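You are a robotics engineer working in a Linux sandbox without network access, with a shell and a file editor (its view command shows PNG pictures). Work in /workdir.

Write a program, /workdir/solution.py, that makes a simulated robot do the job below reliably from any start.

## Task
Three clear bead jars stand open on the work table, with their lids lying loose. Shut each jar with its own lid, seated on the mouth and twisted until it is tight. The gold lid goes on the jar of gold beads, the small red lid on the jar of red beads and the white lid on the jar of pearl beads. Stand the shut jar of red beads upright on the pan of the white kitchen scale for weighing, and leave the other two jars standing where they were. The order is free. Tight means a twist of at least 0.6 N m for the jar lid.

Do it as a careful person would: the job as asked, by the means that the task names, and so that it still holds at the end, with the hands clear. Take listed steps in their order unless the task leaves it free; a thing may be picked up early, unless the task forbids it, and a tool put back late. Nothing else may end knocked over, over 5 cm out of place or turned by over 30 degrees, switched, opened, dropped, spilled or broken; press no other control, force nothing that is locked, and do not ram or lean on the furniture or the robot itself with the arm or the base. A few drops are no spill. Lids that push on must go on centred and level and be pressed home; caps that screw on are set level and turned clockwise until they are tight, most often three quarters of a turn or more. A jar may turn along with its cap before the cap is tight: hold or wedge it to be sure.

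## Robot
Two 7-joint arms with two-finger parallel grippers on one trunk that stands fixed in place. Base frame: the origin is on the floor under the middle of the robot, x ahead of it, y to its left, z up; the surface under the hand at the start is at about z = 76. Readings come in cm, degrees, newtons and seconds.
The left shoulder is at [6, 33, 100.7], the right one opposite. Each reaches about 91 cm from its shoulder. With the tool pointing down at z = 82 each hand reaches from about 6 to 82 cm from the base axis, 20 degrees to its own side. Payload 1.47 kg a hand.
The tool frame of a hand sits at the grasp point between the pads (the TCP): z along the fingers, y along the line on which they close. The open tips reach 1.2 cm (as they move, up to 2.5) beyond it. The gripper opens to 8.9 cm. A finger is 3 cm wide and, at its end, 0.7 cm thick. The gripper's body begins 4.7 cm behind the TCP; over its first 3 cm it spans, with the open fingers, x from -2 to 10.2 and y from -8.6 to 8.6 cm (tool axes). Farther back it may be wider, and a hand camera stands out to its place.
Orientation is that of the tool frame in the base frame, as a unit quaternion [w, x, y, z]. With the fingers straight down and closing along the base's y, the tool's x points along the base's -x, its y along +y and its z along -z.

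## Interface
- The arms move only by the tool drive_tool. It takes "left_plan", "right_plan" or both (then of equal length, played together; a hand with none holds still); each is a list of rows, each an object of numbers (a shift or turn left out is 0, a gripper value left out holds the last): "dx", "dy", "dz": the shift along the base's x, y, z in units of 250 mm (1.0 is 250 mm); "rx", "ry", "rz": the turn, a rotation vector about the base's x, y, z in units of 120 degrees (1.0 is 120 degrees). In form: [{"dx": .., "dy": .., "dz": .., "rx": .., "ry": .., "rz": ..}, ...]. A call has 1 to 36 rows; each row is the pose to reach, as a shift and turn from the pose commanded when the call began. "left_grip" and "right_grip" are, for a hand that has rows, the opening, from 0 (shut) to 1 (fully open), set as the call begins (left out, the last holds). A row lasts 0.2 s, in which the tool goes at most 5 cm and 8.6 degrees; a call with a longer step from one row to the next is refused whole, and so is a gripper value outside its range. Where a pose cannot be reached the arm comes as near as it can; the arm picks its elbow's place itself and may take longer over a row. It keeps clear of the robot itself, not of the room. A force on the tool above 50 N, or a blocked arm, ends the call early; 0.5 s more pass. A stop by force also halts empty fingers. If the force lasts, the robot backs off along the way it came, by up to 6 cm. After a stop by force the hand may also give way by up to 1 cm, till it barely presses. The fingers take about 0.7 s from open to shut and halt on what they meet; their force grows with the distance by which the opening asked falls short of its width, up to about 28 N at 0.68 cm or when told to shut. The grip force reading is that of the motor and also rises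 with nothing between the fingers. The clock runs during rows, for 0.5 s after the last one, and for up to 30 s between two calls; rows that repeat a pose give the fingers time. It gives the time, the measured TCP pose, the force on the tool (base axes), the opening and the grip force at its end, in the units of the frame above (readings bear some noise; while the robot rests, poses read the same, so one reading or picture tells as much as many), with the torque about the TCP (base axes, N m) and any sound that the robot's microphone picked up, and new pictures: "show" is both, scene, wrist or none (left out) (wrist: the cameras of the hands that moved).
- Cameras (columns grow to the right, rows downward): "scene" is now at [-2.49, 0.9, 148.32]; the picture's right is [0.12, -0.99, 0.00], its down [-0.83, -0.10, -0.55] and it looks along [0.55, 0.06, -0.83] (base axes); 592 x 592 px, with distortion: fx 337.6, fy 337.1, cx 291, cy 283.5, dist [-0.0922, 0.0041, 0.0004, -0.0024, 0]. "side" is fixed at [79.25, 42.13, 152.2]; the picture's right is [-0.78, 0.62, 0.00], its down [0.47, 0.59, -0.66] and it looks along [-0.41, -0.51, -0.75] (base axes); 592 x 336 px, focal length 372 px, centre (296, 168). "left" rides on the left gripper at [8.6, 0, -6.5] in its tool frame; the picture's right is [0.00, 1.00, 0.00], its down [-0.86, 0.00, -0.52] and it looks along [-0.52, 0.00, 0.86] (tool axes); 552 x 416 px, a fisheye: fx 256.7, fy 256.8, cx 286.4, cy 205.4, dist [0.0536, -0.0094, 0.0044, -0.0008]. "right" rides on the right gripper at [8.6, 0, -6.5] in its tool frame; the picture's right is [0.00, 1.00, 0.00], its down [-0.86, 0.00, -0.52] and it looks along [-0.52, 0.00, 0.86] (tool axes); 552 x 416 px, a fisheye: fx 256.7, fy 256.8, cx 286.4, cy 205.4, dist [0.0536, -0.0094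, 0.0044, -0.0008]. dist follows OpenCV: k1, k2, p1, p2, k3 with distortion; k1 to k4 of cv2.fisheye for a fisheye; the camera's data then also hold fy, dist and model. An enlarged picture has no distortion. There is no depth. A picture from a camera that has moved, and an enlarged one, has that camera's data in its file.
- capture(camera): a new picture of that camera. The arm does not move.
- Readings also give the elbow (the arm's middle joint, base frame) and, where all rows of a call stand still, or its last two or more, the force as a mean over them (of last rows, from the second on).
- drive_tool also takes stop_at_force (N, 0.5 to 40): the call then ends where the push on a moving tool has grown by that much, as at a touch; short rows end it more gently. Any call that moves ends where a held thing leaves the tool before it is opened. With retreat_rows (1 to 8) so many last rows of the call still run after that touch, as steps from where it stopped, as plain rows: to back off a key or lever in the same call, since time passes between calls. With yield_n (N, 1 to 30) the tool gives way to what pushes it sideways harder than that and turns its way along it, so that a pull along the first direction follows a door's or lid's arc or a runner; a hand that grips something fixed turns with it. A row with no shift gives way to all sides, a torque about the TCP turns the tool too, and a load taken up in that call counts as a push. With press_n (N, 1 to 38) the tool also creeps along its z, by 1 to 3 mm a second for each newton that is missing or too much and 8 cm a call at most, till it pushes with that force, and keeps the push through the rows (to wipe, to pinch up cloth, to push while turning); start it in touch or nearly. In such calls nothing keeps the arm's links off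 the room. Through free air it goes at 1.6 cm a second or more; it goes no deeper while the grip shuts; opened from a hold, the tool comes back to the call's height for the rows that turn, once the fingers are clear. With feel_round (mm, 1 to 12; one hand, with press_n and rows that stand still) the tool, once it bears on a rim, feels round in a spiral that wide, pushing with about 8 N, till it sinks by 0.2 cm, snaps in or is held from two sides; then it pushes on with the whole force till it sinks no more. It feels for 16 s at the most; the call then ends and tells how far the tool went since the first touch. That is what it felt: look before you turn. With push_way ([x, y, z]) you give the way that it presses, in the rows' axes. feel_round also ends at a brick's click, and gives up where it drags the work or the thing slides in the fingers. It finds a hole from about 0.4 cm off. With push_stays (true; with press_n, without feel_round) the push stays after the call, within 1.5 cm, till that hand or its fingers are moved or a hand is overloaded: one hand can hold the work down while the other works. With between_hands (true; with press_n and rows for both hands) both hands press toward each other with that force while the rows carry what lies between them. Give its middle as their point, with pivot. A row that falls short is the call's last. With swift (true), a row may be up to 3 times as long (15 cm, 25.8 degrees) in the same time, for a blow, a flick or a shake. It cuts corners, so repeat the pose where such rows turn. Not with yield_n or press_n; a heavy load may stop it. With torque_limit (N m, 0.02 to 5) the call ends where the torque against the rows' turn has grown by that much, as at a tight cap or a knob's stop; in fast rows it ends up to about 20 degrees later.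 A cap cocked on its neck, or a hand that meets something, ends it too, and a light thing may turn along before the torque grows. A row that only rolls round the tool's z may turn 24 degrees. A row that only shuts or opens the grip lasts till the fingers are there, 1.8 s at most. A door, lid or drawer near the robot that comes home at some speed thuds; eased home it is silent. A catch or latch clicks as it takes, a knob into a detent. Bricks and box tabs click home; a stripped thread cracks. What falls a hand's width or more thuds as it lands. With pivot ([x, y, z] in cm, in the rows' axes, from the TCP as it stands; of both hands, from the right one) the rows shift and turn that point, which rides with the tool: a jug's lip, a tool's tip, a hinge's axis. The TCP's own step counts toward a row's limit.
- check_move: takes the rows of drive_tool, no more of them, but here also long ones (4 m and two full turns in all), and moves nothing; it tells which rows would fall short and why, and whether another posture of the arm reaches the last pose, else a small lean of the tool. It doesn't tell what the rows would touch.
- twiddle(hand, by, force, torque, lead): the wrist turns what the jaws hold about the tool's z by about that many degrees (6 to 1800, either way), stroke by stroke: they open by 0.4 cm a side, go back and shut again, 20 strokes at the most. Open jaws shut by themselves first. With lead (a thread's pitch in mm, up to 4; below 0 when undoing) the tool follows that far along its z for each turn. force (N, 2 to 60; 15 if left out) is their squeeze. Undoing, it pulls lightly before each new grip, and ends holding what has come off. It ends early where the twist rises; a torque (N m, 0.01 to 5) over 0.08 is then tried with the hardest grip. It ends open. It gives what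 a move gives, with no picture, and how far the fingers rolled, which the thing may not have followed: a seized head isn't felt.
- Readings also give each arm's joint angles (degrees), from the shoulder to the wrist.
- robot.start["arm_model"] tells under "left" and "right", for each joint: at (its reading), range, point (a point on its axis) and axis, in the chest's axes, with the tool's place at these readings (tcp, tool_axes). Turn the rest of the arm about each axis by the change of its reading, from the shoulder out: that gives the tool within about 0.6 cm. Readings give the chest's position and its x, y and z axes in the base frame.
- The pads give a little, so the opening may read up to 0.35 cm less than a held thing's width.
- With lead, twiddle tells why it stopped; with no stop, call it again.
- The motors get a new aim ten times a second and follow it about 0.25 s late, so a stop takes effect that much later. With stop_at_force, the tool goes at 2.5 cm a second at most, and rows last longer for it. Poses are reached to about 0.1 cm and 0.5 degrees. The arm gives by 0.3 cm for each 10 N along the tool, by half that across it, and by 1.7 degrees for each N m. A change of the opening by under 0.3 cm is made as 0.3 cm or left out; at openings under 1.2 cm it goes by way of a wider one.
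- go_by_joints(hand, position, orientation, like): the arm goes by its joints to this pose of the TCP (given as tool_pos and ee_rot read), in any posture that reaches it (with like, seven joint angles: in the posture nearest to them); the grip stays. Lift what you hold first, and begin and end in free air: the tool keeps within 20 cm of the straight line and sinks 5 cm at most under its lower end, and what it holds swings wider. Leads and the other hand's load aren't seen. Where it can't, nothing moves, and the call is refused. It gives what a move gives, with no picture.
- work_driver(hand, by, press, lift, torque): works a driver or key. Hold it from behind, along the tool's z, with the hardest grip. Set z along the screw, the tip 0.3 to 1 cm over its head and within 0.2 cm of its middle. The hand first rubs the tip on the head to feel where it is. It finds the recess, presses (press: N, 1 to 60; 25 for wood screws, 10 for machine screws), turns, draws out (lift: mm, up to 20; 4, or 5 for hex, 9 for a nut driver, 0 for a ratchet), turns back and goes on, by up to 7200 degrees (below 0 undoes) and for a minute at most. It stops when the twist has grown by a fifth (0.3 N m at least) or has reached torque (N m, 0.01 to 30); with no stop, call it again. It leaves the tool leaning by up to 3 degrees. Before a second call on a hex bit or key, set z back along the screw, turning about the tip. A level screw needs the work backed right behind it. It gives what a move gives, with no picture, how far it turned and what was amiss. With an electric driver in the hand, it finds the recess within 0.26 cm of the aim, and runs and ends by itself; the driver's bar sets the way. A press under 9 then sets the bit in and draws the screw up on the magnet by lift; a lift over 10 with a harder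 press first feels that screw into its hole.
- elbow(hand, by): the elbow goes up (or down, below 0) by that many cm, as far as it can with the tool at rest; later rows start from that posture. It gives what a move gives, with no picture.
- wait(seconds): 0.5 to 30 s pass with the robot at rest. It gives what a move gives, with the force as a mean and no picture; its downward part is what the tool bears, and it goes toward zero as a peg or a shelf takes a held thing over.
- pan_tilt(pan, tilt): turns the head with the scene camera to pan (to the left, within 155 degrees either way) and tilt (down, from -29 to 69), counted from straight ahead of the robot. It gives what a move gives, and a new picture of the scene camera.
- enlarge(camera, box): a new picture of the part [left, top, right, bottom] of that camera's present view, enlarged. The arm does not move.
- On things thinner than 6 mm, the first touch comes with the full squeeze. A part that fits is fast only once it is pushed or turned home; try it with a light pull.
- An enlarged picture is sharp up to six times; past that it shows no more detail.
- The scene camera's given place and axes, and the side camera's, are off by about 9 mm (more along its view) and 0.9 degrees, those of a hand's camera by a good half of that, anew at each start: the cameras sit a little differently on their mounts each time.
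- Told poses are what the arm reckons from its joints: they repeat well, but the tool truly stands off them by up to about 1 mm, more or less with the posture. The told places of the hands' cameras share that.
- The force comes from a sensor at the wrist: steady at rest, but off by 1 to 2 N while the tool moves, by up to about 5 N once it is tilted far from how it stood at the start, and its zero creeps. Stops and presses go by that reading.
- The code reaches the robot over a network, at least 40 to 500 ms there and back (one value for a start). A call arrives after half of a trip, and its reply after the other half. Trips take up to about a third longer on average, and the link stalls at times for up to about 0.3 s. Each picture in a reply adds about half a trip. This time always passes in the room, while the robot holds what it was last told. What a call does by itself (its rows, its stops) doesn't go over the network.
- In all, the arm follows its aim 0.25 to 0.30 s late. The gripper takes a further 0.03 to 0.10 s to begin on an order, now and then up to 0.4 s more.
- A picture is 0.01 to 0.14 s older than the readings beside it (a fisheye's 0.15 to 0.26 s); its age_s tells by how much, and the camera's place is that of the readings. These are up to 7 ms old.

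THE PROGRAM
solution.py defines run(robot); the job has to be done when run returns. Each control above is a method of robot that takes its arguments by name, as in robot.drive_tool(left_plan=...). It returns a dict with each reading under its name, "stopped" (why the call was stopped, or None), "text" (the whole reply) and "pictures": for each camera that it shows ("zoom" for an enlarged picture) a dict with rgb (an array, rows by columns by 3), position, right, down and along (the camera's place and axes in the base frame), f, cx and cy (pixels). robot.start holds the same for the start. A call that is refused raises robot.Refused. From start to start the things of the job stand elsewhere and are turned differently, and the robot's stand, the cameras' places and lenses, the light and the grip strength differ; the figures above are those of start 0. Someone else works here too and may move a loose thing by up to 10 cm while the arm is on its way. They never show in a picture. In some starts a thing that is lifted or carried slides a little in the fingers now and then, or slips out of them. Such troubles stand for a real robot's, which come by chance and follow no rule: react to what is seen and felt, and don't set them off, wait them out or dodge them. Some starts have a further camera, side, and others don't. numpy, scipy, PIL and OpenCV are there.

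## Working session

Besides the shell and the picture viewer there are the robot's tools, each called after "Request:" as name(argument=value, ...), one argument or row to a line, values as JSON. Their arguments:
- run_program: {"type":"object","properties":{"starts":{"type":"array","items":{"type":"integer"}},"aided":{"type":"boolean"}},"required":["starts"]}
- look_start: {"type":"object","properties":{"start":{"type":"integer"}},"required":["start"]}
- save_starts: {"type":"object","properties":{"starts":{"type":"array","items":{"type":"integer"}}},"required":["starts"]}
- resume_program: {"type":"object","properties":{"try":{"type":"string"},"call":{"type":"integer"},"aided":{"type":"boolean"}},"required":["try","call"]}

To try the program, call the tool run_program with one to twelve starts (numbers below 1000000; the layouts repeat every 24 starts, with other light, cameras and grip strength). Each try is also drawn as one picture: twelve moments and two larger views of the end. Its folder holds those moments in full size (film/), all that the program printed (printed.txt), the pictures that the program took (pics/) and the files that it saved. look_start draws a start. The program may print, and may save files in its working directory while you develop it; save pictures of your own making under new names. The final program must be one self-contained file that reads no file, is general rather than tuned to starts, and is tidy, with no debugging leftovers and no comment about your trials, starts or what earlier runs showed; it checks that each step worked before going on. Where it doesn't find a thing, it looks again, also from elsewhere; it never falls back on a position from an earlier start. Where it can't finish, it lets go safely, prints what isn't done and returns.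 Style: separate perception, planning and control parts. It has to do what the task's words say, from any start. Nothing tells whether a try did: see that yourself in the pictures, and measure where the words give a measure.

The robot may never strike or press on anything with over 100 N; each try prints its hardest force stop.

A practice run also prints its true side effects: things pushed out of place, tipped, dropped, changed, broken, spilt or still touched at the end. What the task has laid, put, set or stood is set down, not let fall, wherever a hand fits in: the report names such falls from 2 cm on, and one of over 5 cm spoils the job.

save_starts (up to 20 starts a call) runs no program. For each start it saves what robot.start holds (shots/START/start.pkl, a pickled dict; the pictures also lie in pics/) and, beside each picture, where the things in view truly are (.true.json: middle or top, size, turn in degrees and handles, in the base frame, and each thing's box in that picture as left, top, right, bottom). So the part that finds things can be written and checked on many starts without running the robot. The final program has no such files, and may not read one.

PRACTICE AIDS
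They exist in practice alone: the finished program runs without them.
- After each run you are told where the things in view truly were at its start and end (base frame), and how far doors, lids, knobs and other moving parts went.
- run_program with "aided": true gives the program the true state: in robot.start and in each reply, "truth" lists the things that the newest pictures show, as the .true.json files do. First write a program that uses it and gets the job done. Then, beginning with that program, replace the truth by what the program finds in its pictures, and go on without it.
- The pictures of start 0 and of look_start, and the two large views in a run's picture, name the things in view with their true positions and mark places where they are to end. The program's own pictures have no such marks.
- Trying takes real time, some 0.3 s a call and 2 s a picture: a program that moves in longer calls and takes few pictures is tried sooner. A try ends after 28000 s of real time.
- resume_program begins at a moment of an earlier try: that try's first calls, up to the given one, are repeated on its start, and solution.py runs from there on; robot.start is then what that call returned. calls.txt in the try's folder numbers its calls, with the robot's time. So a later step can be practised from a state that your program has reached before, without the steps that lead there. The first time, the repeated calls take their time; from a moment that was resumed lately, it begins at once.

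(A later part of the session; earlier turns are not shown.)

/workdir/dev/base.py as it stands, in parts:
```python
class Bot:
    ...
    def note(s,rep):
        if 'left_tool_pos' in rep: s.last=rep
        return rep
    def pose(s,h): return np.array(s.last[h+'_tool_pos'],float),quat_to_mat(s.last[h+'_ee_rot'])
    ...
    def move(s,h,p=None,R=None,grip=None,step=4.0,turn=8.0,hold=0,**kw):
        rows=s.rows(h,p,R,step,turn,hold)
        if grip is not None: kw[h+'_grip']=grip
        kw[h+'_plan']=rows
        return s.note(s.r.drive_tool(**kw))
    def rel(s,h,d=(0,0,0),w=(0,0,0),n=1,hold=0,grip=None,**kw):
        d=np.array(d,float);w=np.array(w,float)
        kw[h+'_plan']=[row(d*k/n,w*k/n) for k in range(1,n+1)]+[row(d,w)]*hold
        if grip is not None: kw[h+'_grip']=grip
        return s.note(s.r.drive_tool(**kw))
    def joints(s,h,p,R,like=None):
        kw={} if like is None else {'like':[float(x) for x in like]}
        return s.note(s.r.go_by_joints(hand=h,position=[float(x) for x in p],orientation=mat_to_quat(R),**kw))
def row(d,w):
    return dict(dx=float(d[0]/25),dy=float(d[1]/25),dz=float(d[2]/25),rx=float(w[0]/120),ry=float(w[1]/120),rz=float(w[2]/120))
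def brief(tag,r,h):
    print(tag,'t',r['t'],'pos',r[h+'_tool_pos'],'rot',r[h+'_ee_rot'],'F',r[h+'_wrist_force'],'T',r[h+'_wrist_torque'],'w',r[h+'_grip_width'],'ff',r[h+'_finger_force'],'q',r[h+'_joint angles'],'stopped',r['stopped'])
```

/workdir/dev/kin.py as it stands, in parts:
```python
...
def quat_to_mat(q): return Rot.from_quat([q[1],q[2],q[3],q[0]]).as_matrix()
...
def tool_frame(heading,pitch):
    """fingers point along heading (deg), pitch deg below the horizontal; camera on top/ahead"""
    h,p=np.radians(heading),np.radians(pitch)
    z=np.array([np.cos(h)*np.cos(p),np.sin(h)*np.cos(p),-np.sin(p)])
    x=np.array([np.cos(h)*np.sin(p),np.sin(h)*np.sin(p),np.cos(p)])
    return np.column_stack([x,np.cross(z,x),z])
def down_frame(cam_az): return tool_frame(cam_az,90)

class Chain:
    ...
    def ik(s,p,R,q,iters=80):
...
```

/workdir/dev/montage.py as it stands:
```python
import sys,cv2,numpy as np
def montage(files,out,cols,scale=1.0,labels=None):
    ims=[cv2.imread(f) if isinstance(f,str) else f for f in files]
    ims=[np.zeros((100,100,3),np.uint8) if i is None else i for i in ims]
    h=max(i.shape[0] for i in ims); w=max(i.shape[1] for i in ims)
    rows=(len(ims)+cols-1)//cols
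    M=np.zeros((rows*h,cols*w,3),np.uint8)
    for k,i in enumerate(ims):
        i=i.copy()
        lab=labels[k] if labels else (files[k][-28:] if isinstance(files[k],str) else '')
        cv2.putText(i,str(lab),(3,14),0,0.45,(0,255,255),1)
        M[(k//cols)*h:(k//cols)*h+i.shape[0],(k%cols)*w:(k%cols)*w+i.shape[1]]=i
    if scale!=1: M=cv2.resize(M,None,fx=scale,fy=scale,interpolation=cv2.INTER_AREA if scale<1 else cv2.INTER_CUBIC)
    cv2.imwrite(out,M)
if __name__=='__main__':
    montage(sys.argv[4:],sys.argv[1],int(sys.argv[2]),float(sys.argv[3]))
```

View /tmp/m.png

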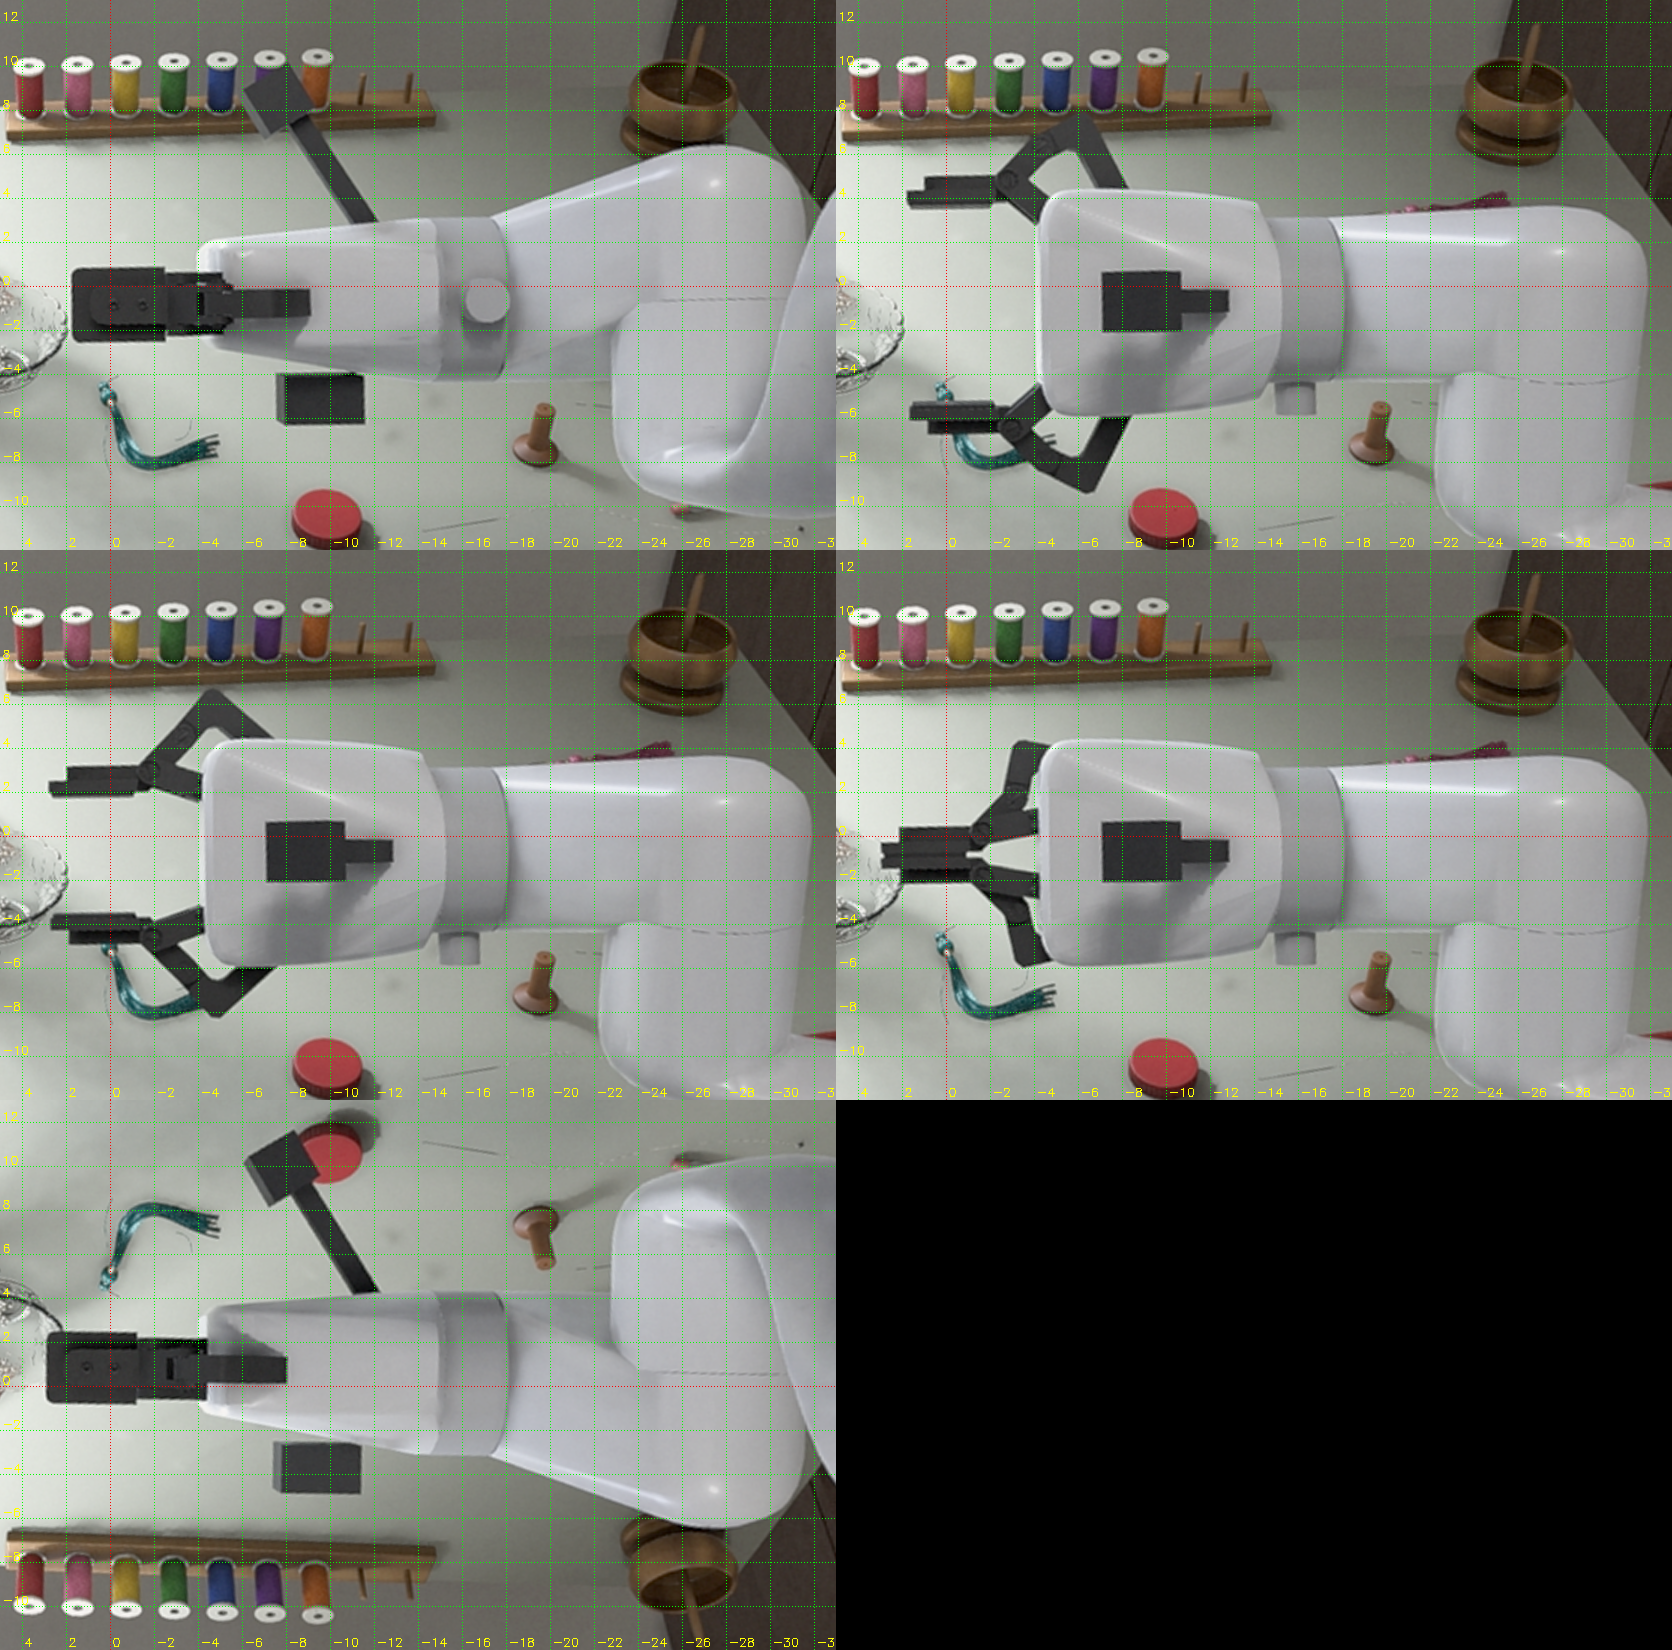

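```bash
cd /workdir; cat >> dev/base.py <<'E'
def lidtruth(r,near):
    out=[]
    for t in r.get('truth',[]):
        if 'jar' in t['name'] and np.hypot(t['centre'][0]-near[0],t['centre'][1]-near[1])<3: out.append((t['name'],t['centre'],t['yaw'],t['tilt'],t['foot_top_z']))
    return out
def short(tag,r,h):
    R=quat_to_mat(r[h+'_ee_rot']); az=np.degrees(np.arctan2(R[1,0],R[0,0]))
    print(tag,'t',r['t'],r[h+'_tool_pos'],'az %.1f'%az,'F',r[h+'_wrist_force'],'T',r[h+'_wrist_torque'],'w',r[h+'_grip_width'],'ff',r[h+'_finger_force'],'|',(r['stopped'] or '')[:150], [l for l in r['text'].split('\n') if 'sound' in l or 'hear' in l])
E
cat > dev/e4.py <<'E'

def run(robot):
    b=Bot(robot)
    ch={h:Chain(robot.start['arm_model'][h],np.array(robot.start['chest position'])) for h in('left','right')}
    L=np.array([51,19.]); J=np.array([58.3,9.0])
    q=ch['left'].ik(np.r_[L,97],down_frame(90),[15,10,0,110,0,50,110]); print(q)
    b.joints('left',np.r_[L,97],down_frame(90),q); brief('turned',b.last,'left')
    b.move('left',np.r_[L,81],down_frame(90),grip=0.72,step=3)
    r=b.move('left',np.r_[L,78.55],stop_at_force=4); brief('down',r,'left')
    r=b.rel('left',grip=0.0,hold=3); brief('gripped',r,'left')
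    r=b.move('left',np.r_[L,98]); brief('lifted',r,'left')
    H=tool_frame(90,12); hd=np.array([0,1,0.])
    G=np.r_[J,80.4]-hd*1.0
    q=ch['right'].ik(G-hd*5+[0,0,14],H,[10,30,0,120,95,80,-150]); print(q)
    r=b.joints('right',G-hd*5+[0,0,14],H,q); brief('hold0',r,'right')
    r=b.move('right',G-hd*5+[0,0,2],H,grip=0.85,step=2); brief('hold1',r,'right')
    r=b.move('right',G-hd*5,H,stop_at_force=4,show='wrist'); brief('hold1',r,'right')
    r=b.move('right',G,H,stop_at_force=4,show='wrist'); brief('hold2',r,'right')
    r=b.rel('right',grip=0.0,hold=3,show='wrist'); brief('held',r,'right')
    r=b.move('left',np.r_[J,98],down_frame(90),show='wrist'); brief('over',r,'left')
    for dyaw in (-90,-70,-60,-50,-40,-30,0,30,40,50):
        rows=[row([0,0,0],[0,0,dyaw]),row([0,0,86.2-98],[0,0,dyaw])]
        print(dyaw,robot.check_move(left_plan=rows)['text'])
    r=b.move('left',np.r_[J,92],down_frame(120),step=2,show='wrist'); brief('low',r,'left')
    r=b.move('left',np.r_[J,88],down_frame(120),stop_at_force=4,show='wrist'); brief('low',r,'left')
    r=b.move('left',np.r_[J,85],stop_at_force=4,step=0.2); short('seat',r,'left')
    r=robot.capture(camera='right'); print(lidtruth(r,J))
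    for k in range(9):
        r=b.rel('left',w=[0,0,-60],n=12,press_n=5,torque_limit=0.3); short('turn',r,'left'); short('     ',r,'right')
        stop=r['stopped']
        r=robot.capture(camera='right'); print(lidtruth(r,J))
        if stop: break
        r=b.rel('left',grip=0.62,hold=1); short(' open',r,'left')
        r=b.rel('left',w=[0,0,60],n=4); short(' back',r,'left')
        r=b.rel('left',grip=0.0,hold=1); short(' shut',r,'left')
E
cat dev/kin.py dev/base.py dev/e4.py > solution.py
```

```text
(no output)
```

Request:
run_program(
  starts=[2],
  aided=true,
)

```text
start 2: the program ran to its end; ended at 85 s after 57 calls; force stops 0; side effects: pearl jar is still touched; pearl jar/cap is still touched; picture: runs/006_start2/film.png
truly, at the start (base frame, cm): gold bead jar middle [68.5, 18.8, 80.4], turned 99.0 degrees; red bead jar middle [46.7, 7.4, 80.4], turned 74.0 degrees; pearl bead jar middle [58.3, 9.0, 80.4], turned 127.0 degrees; kitchen scale pan top [55.8, -22.0, 77.8], turned -90.0 degrees; kitchen scale tare button middle [47.3, -26.2, 77.9], slid to -0.0 (shut 0.0, open 0.2); kitchen scale middle [54.0, -22.0, 76.9], turned -90.0 degrees; jar lid middle [51.0, 19.0, 76.6], turned -90.0 degrees; jar lid middle [62.0, 31.0, 76.6], turned -90.0 degrees; jar lid middle [72.0, -16.0, 76.6], turned -90.0 degrees
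truly, at the end (base frame, cm): gold bead jar middle [68.5, 18.8, 80.4], turned 99.0 degrees; red bead jar middle [46.7, 7.4, 80.4], turned 74.0 degrees; pearl bead jar middle [58.2, 9.0, 80.4], turned 127.0 degrees; kitchen scale pan top [55.8, -22.0, 77.8], turned -90.0 degrees; jar lid middle [58.2, 9.0, 84.5], turned -27.0 degrees; jar lid middle [62.0, 31.0, 76.6], turned -90.0 degrees; jar lid middle [72.0, -16.0, 76.6], turned -90.0 degrees; teal tassel middle [85.1, -2.2, 76.6], turned 11.0 degrees; kitchen scale middle [54.0, -22.0, 76.9], turned -90.0 degrees; glass bowl middle [88.7, 6.1, 78.4], turned -90.0 degrees; lower front lock middle [88.4, 18.1, 80.5], turned to -0.0 degrees (shut 0.0, open 80.0); upper front lock middle [89.2, 18.2, 83.1], turned to -0.0 degrees (shut 0.0, open 80.0); front leg foot section middle [90.7, 18.2, 84.6], slid to -0.0 (shut 0.0, open 15.0); front leg section middle [91.4, 18.3, 86.7], slid to -0.0 (shut 0.0, open 15.0); kitchen scale tare button middle [47.3, -26.2, 77.9], slid to -0.0 (shut 0.0, open 0.2); front tripod leg middle [93.2, 18.4, 91.9], turned to -0.0 degrees (shut -1.0, open 16.0)
truly, parts that move: kitchen scale tare button slides from 0 (shut) to 2 (open) mm: -0 at the start, -0 to -0 on the way, -0 at the end; upper front lock turns from 0 (shut) to 80 (open) degrees: -0 at the start, -0 to -0 on the way, -0 at the end; lower front lock turns from 0 (shut) to 80 (open) degrees: -0 at the start, -0 to -0 on the way, -0 at the end; front leg foot section slides from 0 (shut) to 150 (open) mm: -0 at the start, -0 to -0 on the way, -0 at the end; front leg section slides from 0 (shut) to 150 (open) mm: -0 at the start, -0 to -0 on the way, -0 at the end; front tripod leg turns from -1 (shut) to 16 (open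) degrees: -0 at the start, -0 to -0 on the way, -0 at the end; front leg brace turns from -2 (shut) to 60 (open) degrees: 0 at the start, 0 to 0 on the way, 0 at the end
4, 0.2] T [-0.01, 0.03, 0.01] w 4.54 ff 27.5 |  []
turn t 61.0 [58.23, 8.93, 86.4] az 60.1 F [-3.9, 0.4, 5.3] T [0.01, 0.27, 0.05] w 4.54 ff 27.3 |  []
      t 61.0 [58.28, 7.98, 80.43] az 89.9 F [1.1, 0.2, 0.6] T [-0.16, -0.06, -0.25] w 5.33 ff 27.5 |  []
[('pearl bead jar', [58.2, 9.0, 80.4], 127.0, 0, [76.0, 84.8]), ('jar lid', [58.3, 9.0, 84.7], 110.0, 0, [84.0, 85.3])]
 open t 63.0 [58.28, 8.96, 86.4] az 60.1 F [0.2, 0.1, 0.0] T [-0.01, 0.03, -0.01] w 5.47 ff 0.0 |  []
 back t 64.5 [58.29, 8.93, 86.17] az 120.2 F [0.0, 0.1, 0.1] T [-0.02, 0.01, 0.0] w 5.47 ff 0.0 |  []
 shut t 66.3 [58.3, 8.97, 86.16] az 120.2 F [0.0, 0.2, 0.2] T [-0.01, 0.01, 0.0] w 4.54 ff 27.4 |  []
turn t 69.4 [58.27, 8.93, 86.08] az 60.1 F [-3.7, 0.7, 5.3] T [0.02, 0.16, 0.04] w 4.54 ff 27.5 |  []
      t 69.4 [58.29, 7.98, 80.43] az 89.4 F [1.3, 0.5, 0.8] T [-0.16, -0.01, -0.26] w 5.33 ff 28.0 |  []
[('pearl bead jar', [58.3, 9.0, 80.4], 127.0, 0, [76.0, 84.8]), ('jar lid', [58.3, 9.0, 84.6], 50.0, 0, [83.9, 85.3])]
 open t 71.4 [58.32, 8.96, 86.08] az 60.1 F [0.1, 0.1, 0.0] T [-0.01, 0.02, 0.0] w 5.51 ff 0.1 |  []
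 back t 72.8 [58.32, 8.97, 85.82] az 120.3 F [0.1, 0.3, 0.1] T [-0.06, 0.03, 0.01] w 5.51 ff 0.1 |  []
 shut t 74.1 [58.29, 8.94, 85.83] az 120.0 F [0.1, 0.1, 0.0] T [-0.01, 0.03, 0.0] w 4.54 ff 27.8 |  []
turn t 77.2 [58.24, 8.94, 85.77] az 60.0 F [-3.3, 1.3, 4.5] T [0.02, 0.17, 0.04] w 4.54 ff 27.9 |  []
      t 77.2 [58.28, 7.98, 80.43] az 89.4 F [1.3, 0.1, 0.6] T [-0.13, -0.01, -0.23] w 5.33 ff 27.8 |  []
[('pearl bead jar', [58.2, 9.0, 80.4], 128.0, 0, [76.0, 84.8]), ('jar lid', [58.3, 9.0, 84.5], -9.0, 0, [83.9, 85.2])]
 open t 79.1 [58.21, 8.94, 85.77] az 60.0 F [0.0, 0.2, 0.0] T [-0.03, 0.0, -0.01] w 5.51 ff 0.0 |  []
 back t 80.6 [58.27, 9.06, 85.43] az 120.0 F [0.2, 0.1, -0.1] T [-0.01, 0.04, 0.01] w 5.51 ff 0.0 |  []
 shut t 82.5 [58.25, 9.02, 85.54] az 119.9 F [-0.3, 0.1, -0.1] T [-0.02, 0.03, 0.0] w 4.46 ff 27.5 |  []
turn t 84.4 [58.25, 9.0, 85.52] az 101.9 F [-0.8, 0.6, 0.3] T [0.03, 0.03, -0.14] w 4.46 ff 27.6 | stopped in row 5 (left hand): the torque grew by the amount asked; the commanded pose is now the measured one []
      t 84.4 [58.23, 7.99, 80.43] az 89.1 F [-0.6, 0.0, 0.5] T [-0.11, -0.02, -0.01] w 5.33 ff 27.6 | stopped in row 5 (left hand): the torque grew by the amount asked; the commanded pose is now the measured one []
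[('pearl bead jar', [58.2, 9.0, 80.4], 127.0, 0, [76.0, 84.8]), ('jar lid', [58.2, 9.0, 84.5], -27.0, 0, [83.9, 85.2])]
```

```bash
cd /workdir/runs/006_start2; cut -c1-260 printed.txt | head -46; cat calls.txt | tr '\n' ';'; ls pics | grep png | tr '\n' ' '; cd pics; python3 ../../../dev/montage.py /tmp/m.png 3 1.0 $(ls *.png | grep -v ^000 | head -9)
```

```text
[ 1.59389194e+01  2.65322377e-01  1.32183343e+00  1.16116074e+02
 -7.38488362e-03  6.35944737e+01  1.07260530e+02]
turned t 5.6 pos [51.03, 18.94, 96.97] rot [-0.002, 0.707, 0.707, 0.0] F [0.0, 0.0, 0.4] T [-0.02, 0.0, 0.0] w 8.89 ff 0.1 q [25.6, 0.6, -8.2, 115.7, -0.1, 64.0, 107.4] stopped None
down t 9.1 pos [50.98, 19.1, 78.58] rot [-0.001, 0.708, 0.707, -0.001] F [0.1, 0.0, 0.4] T [0.01, 0.01, 0.0] w 6.41 ff 0.1 q [24.2, 17.4, -7.0, 128.2, 3.8, 34.6, 104.3] stopped None
gripped t 10.8 pos [50.95, 19.09, 78.6] rot [0.0, 0.708, 0.707, 0.0] F [0.1, 0.0, 0.4] T [0.0, 0.02, 0.0] w 4.54 ff 28.1 q [24.2, 17.4, -7.0, 128.3, 3.7, 34.6, 104.3] stopped None
lifted t 12.5 pos [50.98, 19.02, 98.0] rot [0.002, 0.707, 0.707, 0.001] F [0.1, 0.0, -0.2] T [0.01, 0.03, -0.01] w 4.54 ff 27.7 q [24.7, -0.4, -7.4, 115.2, 0.0, 64.9, 107.2] stopped None
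[  15.1874171    29.50308605    0.34759571  105.81188296   92.28207342
   70.51601321 -134.09408532]
hold0 t 15.3 pos [58.33, 2.96, 94.37] rot [-0.444, 0.55, 0.551, 0.444] F [-1.4, 0.4, 0.7] T [-0.12, -0.03, -0.19] w 8.89 ff 0.1 q [14.3, 29.5, 1.4, 105.7, 91.7, 70.0, -134.0] stopped None
hold1 t 17.2 pos [58.34, 3.03, 82.45] rot [-0.447, 0.548, 0.549, 0.446] F [-1.1, 0.5, 0.8] T [-0.13, -0.02, -0.17] w 7.6 ff 0.0 q [13.1, 44.8, 2.7, 101.4, 94.8, 70.4, -145.8] stopped None
hold1 t 18.7 pos [58.26, 3.04, 80.38] rot [-0.447, 0.548, 0.549, 0.445] F [-0.9, 0.6, 0.7] T [-0.14, -0.02, -0.13] w 7.6 ff 0.2 q [13.0, 47.7, 2.9, 100.2, 95.1, 70.4, -147.4] stopped None
hold2 t 21.4 pos [58.24, 7.99, 80.4] rot [-0.442, 0.553, 0.548, 0.445] F [-1.2, 0.2, 0.7] T [-0.11, -0.03, -0.17] w 7.6 ff 0.2 q [16.8, 49.4, 5.2, 96.7, 98.3, 65.1, -146.2] stopped None
held t 23.4 pos [58.24, 8.0, 80.43] rot [-0.442, 0.553, 0.549, 0.445] F [-1.3, 0.5, 0.7] T [-0.14, -0.03, -0.2] w 5.33 ff 27.6 q [16.8, 49.3, 5.3, 96.7, 98.3, 65.1, -146.3] stopped None
over t 25.1 pos [58.28, 8.98, 97.9] rot [-0.001, 0.708, 0.706, -0.001] F [0.3, 0.1, -0.1] T [-0.01, 0.05, 0.0] w 4.54 ff 27.9 q [28.0, 20.3, -4.0, 88.6, 1.6, 71.3, 113.6] stopped None
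-90 every row is in reach
-70 every row is in reach
-60 every row is in reach
-50 every row is in reach
-40 every row is in reach
-30 every row is in reach
0 every row is in reach
30 every row is in reach
40 every row is in reach
50 every row is in reach
low t 28.2 pos [58.31, 9.01, 92.16] rot [0.002, 0.498, 0.867, 0.0] F [0.1, 0.2, 0.4] T [-0.05, 0.0, -0.01] w 4.54 ff 27.7 q [31.4, 22.4, -8.0, 95.4, 3.4, 62.2, 142.6] stopped None
low t 30.6 pos [58.27, 8.96, 87.9] rot [0.0, 0.5, 0.866, 0.0] F [0.2, 0.1, 0.1] T [0.0, 0.03, 0.0] w 4.54 ff 27.9 q [31.3, 25.1, -7.7, 98.7, 3.9, 56.4, 142.1] stopped None
seat t 32.4 [58.33, 8.93, 87.39] az 120.0 F [-0.1, 0.2, 0.7] T [-0.01, 0.03, 0.0] w 4.54 ff 27.7 | stopped in row 5 (left hand): the force on the tool changed by as much as was asked; the commanded pose now lies on the row's line, as far along as th []
[('pearl bead jar', [58.2, 9.0, 80.4], 127.0, 0, [76.0, 84.8]), ('jar lid', [58.3, 8.8, 85.5], -60.0, 0, [84.8, 86.1])]
turn t 35.8 [58.41, 8.84, 87.42] az 60.0 F [-1.0, -1.3, 5.4] T [0.03, 0.1, 0.04] w 4.54 ff 27.4 |  []
      t 35.8 [58.23, 8.01, 80.44] az 89.5 F [-0.3, 0.7, 0.9] T [-0.25, -0.06, -0.22] w 5.33 ff 28.1 |  []
[('pearl bead jar', [58.2, 9.0, 80.4], 127.0, 0, [76.0, 84.8]), ('jar lid', [58.3, 8.7, 85.5], -120.0, 0, [84.8, 86.1])]
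 open t 37.7 [58.4, 8.87, 87.41] az 60.0 F [0.1, -0.1, 0.2] T [0.02, 0.01, 0.0] w 5.51 ff 0.0 |  []
 back t 39.4 [58.28, 8.96, 87.02] az 120.0 F [0.0, 0.0, 0.1] T [0.0, 0.01, 0.0] w 5.51 ff 0.0 |  []
 shut t 41.3 [58.32, 9.01, 87.03] az 120.0 F [0.0, 0.2, 0.0] T [-0.02, 0.0, 0.0] w 4.54 ff 28.2 |  []
turn t 44.4 [58.26, 8.94, 87.04] az 59.9 F [-1.5, 0.5, 4.7] T [-0.1, 0.07, 0.03] w 4.54 ff 28.0 |  []
      t 44.4 [58.24, 7.99, 80.43] az 89.5 F [-0.2, 0.5, 0.8] T [-0.09, -0.02, -0.24] w 5.33 ff 27.8 |  []
[('pearl bead jar', [58.2, 9.0, 80.4], 127.0, 0, [76.0, 84.8]), ('jar lid', [58.2, 8.9, 85.0], -173.0, 11, [83.8, 86.3])]
 open t 46.3 [58.25, 8.94, 87.04] az 59.9 F [0.2, 0.1, -0.1] T [-0.02, 0.03, 0.0] w 5.51 ff 0.1 |  []
 back t 47.8 [58.3, 8.98, 86.74] az 120.3 F [0.2, 0.2, 0.1] T [-0.04, 0.02, -0.01] w 5.51 ff 0.0 |  []
 shut t 49.6 [58.28, 8.97, 86.74] az 120.2 F [0.1, 0.1, 0.0] T [-0.03, 0.04, 0.0] w 4.54 ff 27.5 |  []
turn t 52.7 [58.22, 8.95, 86.69] az 60.0 F [-1.8, 1.2, 3.8] T [-0.03, 0.23, 0.04] w 4.54 ff 27.6 |  []
      t 52.7 [58.26, 7.98, 80.43] az 90.3 F [0.0, 0.0, 0.5] T [-0.09, -0.12, -0.26] w 5.33 ff 28.1 |  []
[('pearl bead jar', [58.2, 9.0, 80.4], 127.0, 0, [76.0, 84.8]), ('jar lid', [58.2, 9.0, 84.7], 170.0, 0, [84.1, 85.4])]
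 open t 54.6 [58.19, 8.97, 86.69] az 60.1 F [0.0, 0.1, 0.1] T [-0.02, 0.0, -0.02] w 5.54 ff 0.1 |  []
 back t 56.1 [58.31, 8.98, 86.42] az 120.1 F [0.0, 0.2, -0.4] T [-0.02, 0.02, 0.0] w 5.54 ff 0.0 |  []
 shut t 57.9 [58.29, 8.94, 86.47] az 119.9 F [-0.1, 0.4, 0.2] T [-0.01, 0.03, 0.01] w 4.54 ff 27.5 |  []
1 5.6 s go_by_joints;2 7.5 s drive_tool;3 9.1 s drive_tool;4 10.8 s drive_tool;5 12.5 s drive_tool;6 15.3 s go_by_joints;7 17.2 s drive_tool;8 18.7 s drive_tool;9 21.4 s drive_tool;10 23.4 s drive_tool;11 25.1 s drive_tool;12 25.3 s check_move;13 25.4 s check_move;14 25.6 s check_move;15 25.8 s check_move;16 25.9 s check_move;17 26.1 s check_move;18 26.3 s check_move;19 26.4 s check_move;20 26.5 s check_move;21 26.7 s check_move;22 28.2 s drive_tool;23 30.6 s drive_tool;24 32.4 s drive_tool;25 32.6 s capture;26 35.8 s drive_tool;27 35.9 s capture;28 37.7 s drive_tool;29 39.4 s drive_tool;30 41.3 s drive_tool;31 44.4 s drive_tool;32 44.5 s capture;33 46.3 s drive_tool;34 47.8 s drive_tool;35 49.6 s drive_tool;36 52.7 s drive_tool;37 52.8 s capture;38 54.6 s drive_tool;39 56.1 s drive_tool;40 57.9 s drive_tool;41 61.0 s drive_tool;42 61.2 s capture;43 63.0 s drive_tool;44 64.5 s drive_tool;45 66.3 s drive_tool;46 69.4 s drive_tool;47 69.5 s capture;48 71.4 s drive_tool;49 72.8 s drive_tool;50 74.1 s drive_tool;51 77.2 s drive_tool;52 77.3 s capture;53 79.1 s drive_tool;54 80.6 s drive_tool;55 82.5 s drive_tool;56 84.4 s drive_tool;57 84.6 s capture;000_left.png 000_right.png 000_scene.png 000_side.png 011_right.png 012_right.png 013_right.png 015_left.png 026_left.png 027_left.png 030_right.png 033_right.png 039_right.png 046_right.png 052_right.png 059_right.png 065_right.png 071_right.png 
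```

View /tmp/m.png

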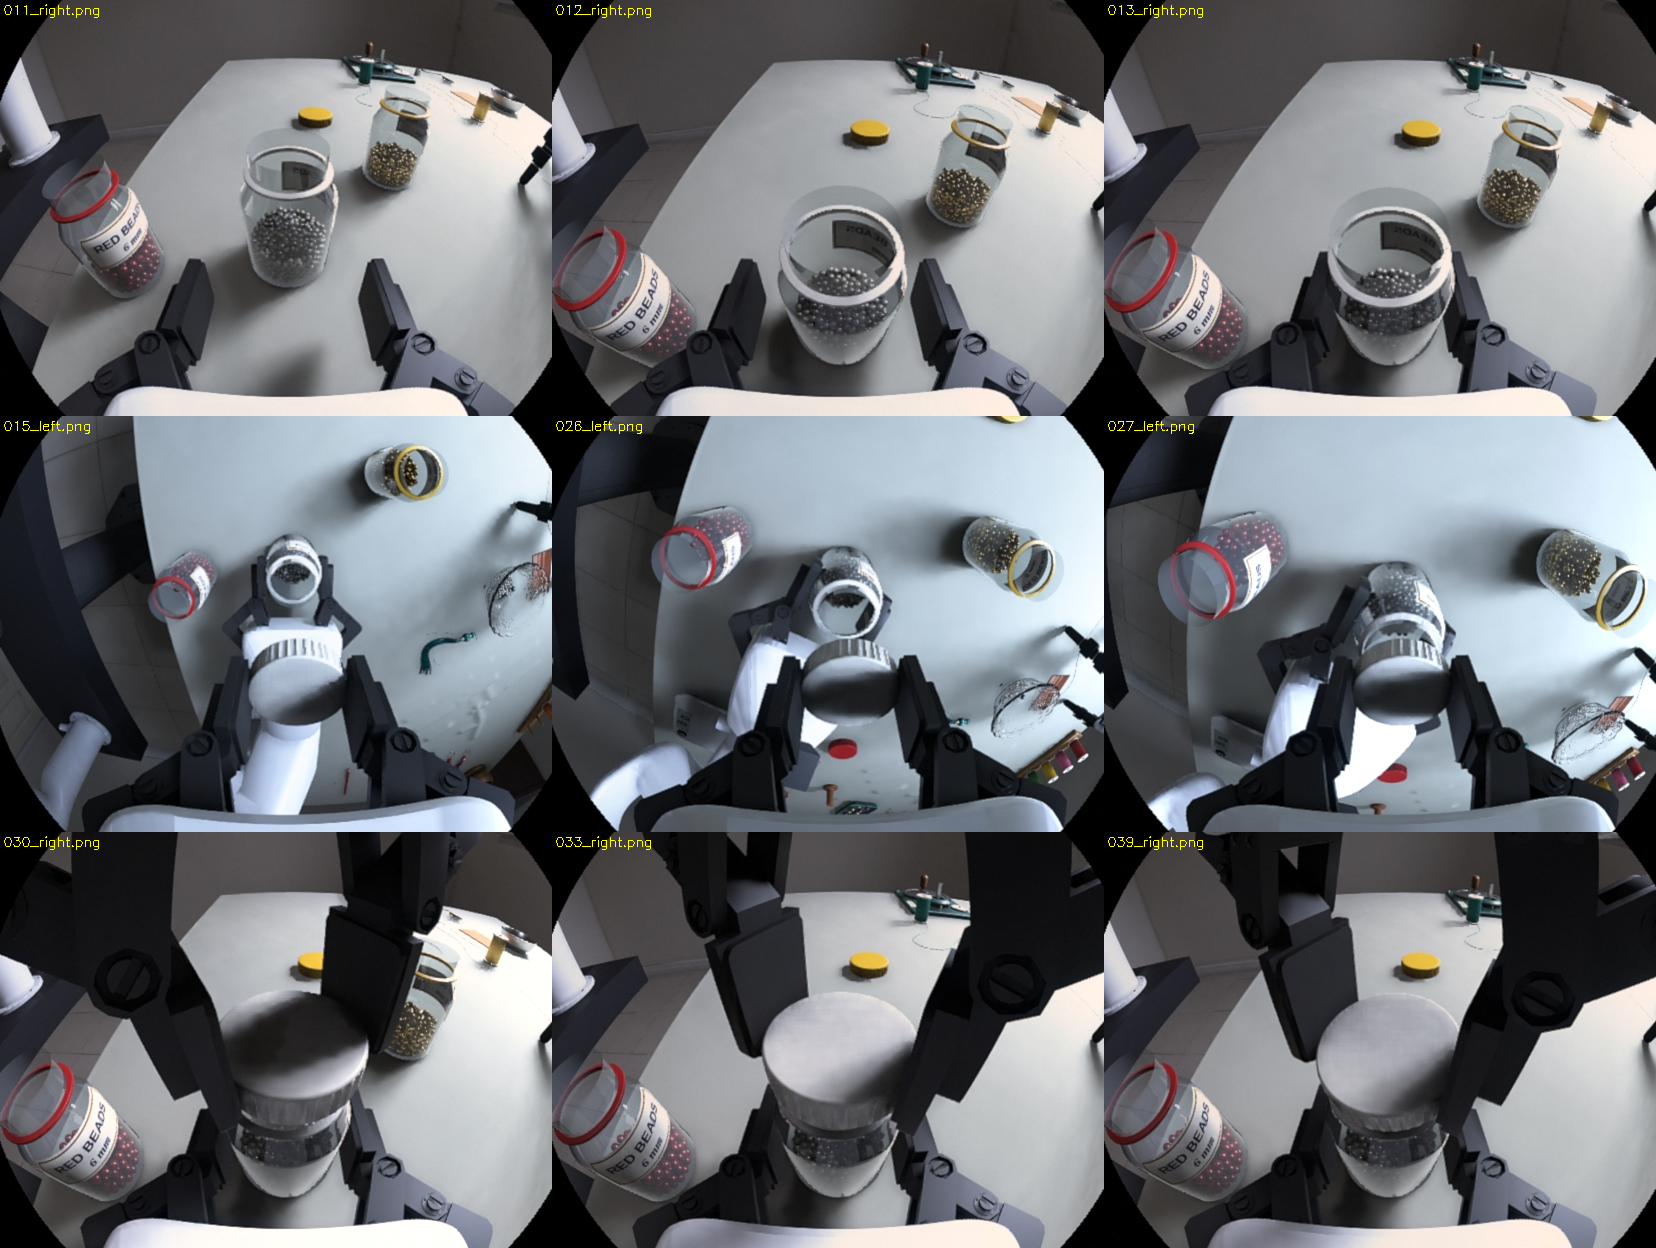

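```bash
cd /workdir; cat > dev/e5.py <<'E'

def run(robot):
    b=Bot(robot)
    J=np.array([58.3,9.0])
    r=b.move('left',np.r_[J+[0.2,-0.1],87.8],hold=1); short('off',r,'left')
    r=b.rel('left',hold=1,press_n=8,feel_round=5); short('feel',r,'left'); print(r['text'].split('\n')[-3:]); print([k for k in r])
    r=b.note(robot.wait(seconds=0.5)); short('wait',r,'left')
    r=robot.capture(camera='right'); print(lidtruth(r,J))
    z=b.pose('left')[0][2]; C=b.pose('left')[0][:2]
    for k in range(10):
        r=b.rel('left',d=[0,0,-0.05],w=[0,0,-60],n=12,torque_limit=0.25); short('turn',r,'left'); short('     ',r,'right')
        stop=r['stopped']
        r=robot.capture(camera='right'); print(lidtruth(r,J))
        if stop: break
        z-=0.05
        r=b.rel('left',grip=0.62,hold=1); short(' open',r,'left')
        r=b.move('left',np.r_[C,z],down_frame(120),turn=15); short(' back',r,'left')
        r=b.move('left',np.r_[C,z],down_frame(120),turn=15); short(' back',r,'left')
        r=b.rel('left',grip=0.0,hold=1); short(' shut',r,'left')
    r=b.rel('left',grip=0.62,hold=1); short(' open',r,'left')
    r=b.move('left',np.r_[C,z],down_frame(120),turn=15); short(' back',r,'left')
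    r=b.rel('left',grip=0.0,hold=1); short(' shut',r,'left')
    for k in range(16):
        r=b.rel('left',w=[0,0,-4],n=2,hold=2); short('inch',r,'left'); short('     ',r,'right')
        print(lidtruth(r,J))
    r=robot.capture(camera='right'); print(lidtruth(r,J))
E
cat dev/kin.py dev/base.py dev/e5.py > solution.py
```

```text
(no output)
```

Request:
resume_program(
  try="runs/006_start2",
  call=23,
  aided=true,
)

```text
start 2: the program crashed; ended at 59 s after 14 calls; force stops 0; side effects: pearl jar is still touched; picture: runs/007_start2/film.png
truly, at the start (base frame, cm): gold bead jar middle [68.5, 18.8, 80.4], turned 99.0 degrees; red bead jar middle [46.7, 7.4, 80.4], turned 74.0 degrees; pearl bead jar middle [58.3, 9.0, 80.4], turned 127.0 degrees; kitchen scale pan top [55.8, -22.0, 77.8], turned -90.0 degrees; kitchen scale tare button middle [47.3, -26.2, 77.9], slid to -0.0 (shut 0.0, open 0.2); kitchen scale middle [54.0, -22.0, 76.9], turned -90.0 degrees; jar lid middle [51.0, 19.0, 76.6], turned -90.0 degrees; jar lid middle [62.0, 31.0, 76.6], turned -90.0 degrees; jar lid middle [72.0, -16.0, 76.6], turned -90.0 degrees
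truly, at the end (base frame, cm): 
truly, parts that move: kitchen scale tare button slides from 0 (shut) to 2 (open) mm: -0 at the start, -0 to -0 on the way, -0 at the end; upper front lock turns from 0 (shut) to 80 (open) degrees: -0 at the start, -0 to -0 on the way, -0 at the end; lower front lock turns from 0 (shut) to 80 (open) degrees: -0 at the start, -0 to -0 on the way, -0 at the end; front leg foot section slides from 0 (shut) to 150 (open) mm: -0 at the start, -0 to -0 on the way, -0 at the end; front leg section slides from 0 (shut) to 150 (open) mm: -0 at the start, -0 to -0 on the way, -0 at the end; front tripod leg turns from -1 (shut) to 16 (open) degrees: -0 at the start, -0 to -0 on the way, -0 at the end; front leg brace turns from -2 (shut) to 60 (open) degrees: 0 at the start, 0 to 0 on the way, 0 at the end
gles', 'left_elbow', 'right_tool_pos', 'right_ee_rot', 'right_wrist_force', 'right_mean force', 'right_wrist_torque', 'right_grip_width', 'right_finger_force', 'right_joint angles', 'right_elbow', "left joints allow a turn about the tool's z of", 'the left tool went since the first touch', 'chest position', 'chest axes', 'head pan, tilt', 'truth', 'pictures']
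wait t 41.8 [57.41, 8.35, 87.38] az 120.3 F [0.2, -0.9, 8.6] T [0.09, 0.05, -0.01] w 4.54 ff 28.0 |  []
[('pearl bead jar', [58.1, 8.9, 80.4], 128.0, 0, [76.0, 84.8]), ('jar lid', [57.4, 8.2, 85.4], -60.0, 0, [84.8, 86.1])]
turn t 45.1 [57.32, 8.45, 87.38] az 60.3 F [-0.9, 1.4, 10.3] T [0.12, 0.03, 0.0] w 4.54 ff 27.8 |  []
      t 45.1 [58.2, 7.95, 80.41] az 89.8 F [-2.7, 0.2, 0.7] T [-0.11, -0.03, -0.08] w 5.33 ff 27.4 |  []
[('pearl bead jar', [58.2, 8.9, 80.4], 127.0, 0, [76.0, 84.8]), ('jar lid', [57.3, 8.4, 85.4], -120.0, 1, [84.7, 86.1])]
 open t 47.0 [57.33, 8.44, 87.38] az 60.3 F [0.1, 0.1, 0.2] T [0.01, 0.04, 0.0] w 5.51 ff 0.1 |  []
 back t 48.5 [57.43, 8.55, 86.63] az 120.5 F [3.9, -0.4, -0.7] T [0.0, -0.08, -0.08] w 5.54 ff 1.8 |  []
 back t 49.4 [57.19, 8.23, 87.27] az 119.6 F [-0.3, -0.2, 0.2] T [0.0, -0.03, 0.0] w 5.51 ff 0.0 |  []
 shut t 50.9 [57.12, 8.06, 87.45] az 119.5 F [-1.1, -2.0, 1.6] T [-0.15, 0.13, 0.01] w 1.8 ff 28.5 |  []
turn t 55.5 [56.99, 8.54, 87.5] az 60.2 F [-9.3, 5.4, 7.3] T [0.29, 0.32, 0.18] w 1.73 ff 28.0 |  []
      t 55.5 [58.86, 7.36, 80.43] az 88.3 F [7.1, -2.5, 0.7] T [-0.01, 0.1, -0.35] w 5.33 ff 27.8 |  []
[('pearl bead jar', [58.8, 8.4, 80.4], 126.0, 0, [76.0, 84.8]), ('jar lid', [56.5, 9.1, 84.0], -151.0, 66, [80.9, 87.2])]
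 open t 58.8 [56.81, 8.83, 87.51] az 60.8 F [0.2, 0.3, -0.2] T [-0.04, 0.03, -0.01] w 5.47 ff 0.1 |  []
Traceback (most recent call last):
  File "solution.py", line 101, in run
    r=b.move('left',np.r_[C,z],down_frame(120),turn=15); short(' back',r,'left')
  File "solution.py", line 64, in move
    return s.note(s.r.drive_tool(**kw))
                  ~~~~~~~~~~~~~~^^^^^^
Refused: row 1 steps farther than a row can; nothing moved
```

```bash
cd /workdir/runs/007_start2; cut -c1-700 printed.txt | head -4
```

```text
off t 31.8 [58.5, 8.88, 87.84] az 120.0 F [-0.1, 0.1, 0.2] T [-0.02, 0.0, 0.0] w 4.54 ff 27.8 |  []
feel t 40.6 [57.41, 8.32, 87.39] az 120.3 F [0.4, -1.1, 8.4] T [0.06, 0.04, -0.01] w 4.54 ff 27.8 |  []
['chest position: [-0.02, -0.02, 100.69]', 'chest axes: [[1.0, 0.0, 0.0002], [0.0, 1.0, 0.0001], [-0.0002, -0.0001, 1.0]]', 'head pan, tilt: [3.1, 39.7]']
['stopped', 'text', 't', 'left_tool_pos', 'left_ee_rot', 'left_wrist_force', 'left_mean force', 'left_wrist_torque', 'left_grip_width', 'left_finger_force', 'left_joint angles', 'left_elbow', 'right_tool_pos', 'right_ee_rot', 'right_wrist_force', 'right_mean force', 'right_wrist_torque', 'right_grip_width', 'right_finger_force', 'right_joint angles', 'right_elbow', "left joints allow a turn about the tool's z of", 'the left tool went since the first touch', 'chest position', 'chest axes', 'head pan, tilt', 'truth', 'pictures']
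```

```bash
cd /workdir; cat > dev/e6.py <<'E'

def run(robot):
    b=Bot(robot)
    J=np.array([58.25,9.1])
    R=down_frame(90)
    b.move('left',np.r_[J,88.2],R,hold=1)
    robot.capture(camera='right'); robot.enlarge(camera='right',box=[186,130,386,330])
    r=b.note(robot.wait(seconds=1)); F0=np.array(r['left_wrist_force']); T0=np.array(r['left_wrist_torque']); print(F0,T0)
    for dx in (-.3,-.2,-.1,0,.1,.2,.3):
        for dy in (-.3,-.2,-.1,0,.1,.2,.3):
            b.move('left',np.r_[J+[dx,dy],87.8],R,hold=1)
            r=b.rel('left',[0,0,-1.4],n=6,stop_at_force=4); p=np.array(r['left_tool_pos'])
            r=b.rel('left',[0,0,-0.2],n=1,hold=3); F=np.array(r['left_wrist_force'])-F0; T=np.array(r['left_wrist_torque'])-T0
            rx=100*(-0.026*F[0]-T[1])/F[2]; ry=100*(T[0]-0.026*F[1])/F[2]
            print('grid %.1f %.1f'%(dx,dy),np.round(p-np.r_[J,0],2),r['left_tool_pos'][2],'F',F.round(1),'contact %.1f %.1f'%(rx,ry),r['right_tool_pos'],r['left_grip_width'])
            b.rel('left',[0,0,87.9-r['left_tool_pos'][2]],n=2)
    r=robot.capture(camera='right'); print(lidtruth(r,J))
E
cat dev/kin.py dev/base.py dev/e6.py > solution.py
```

```text
(no output)
```

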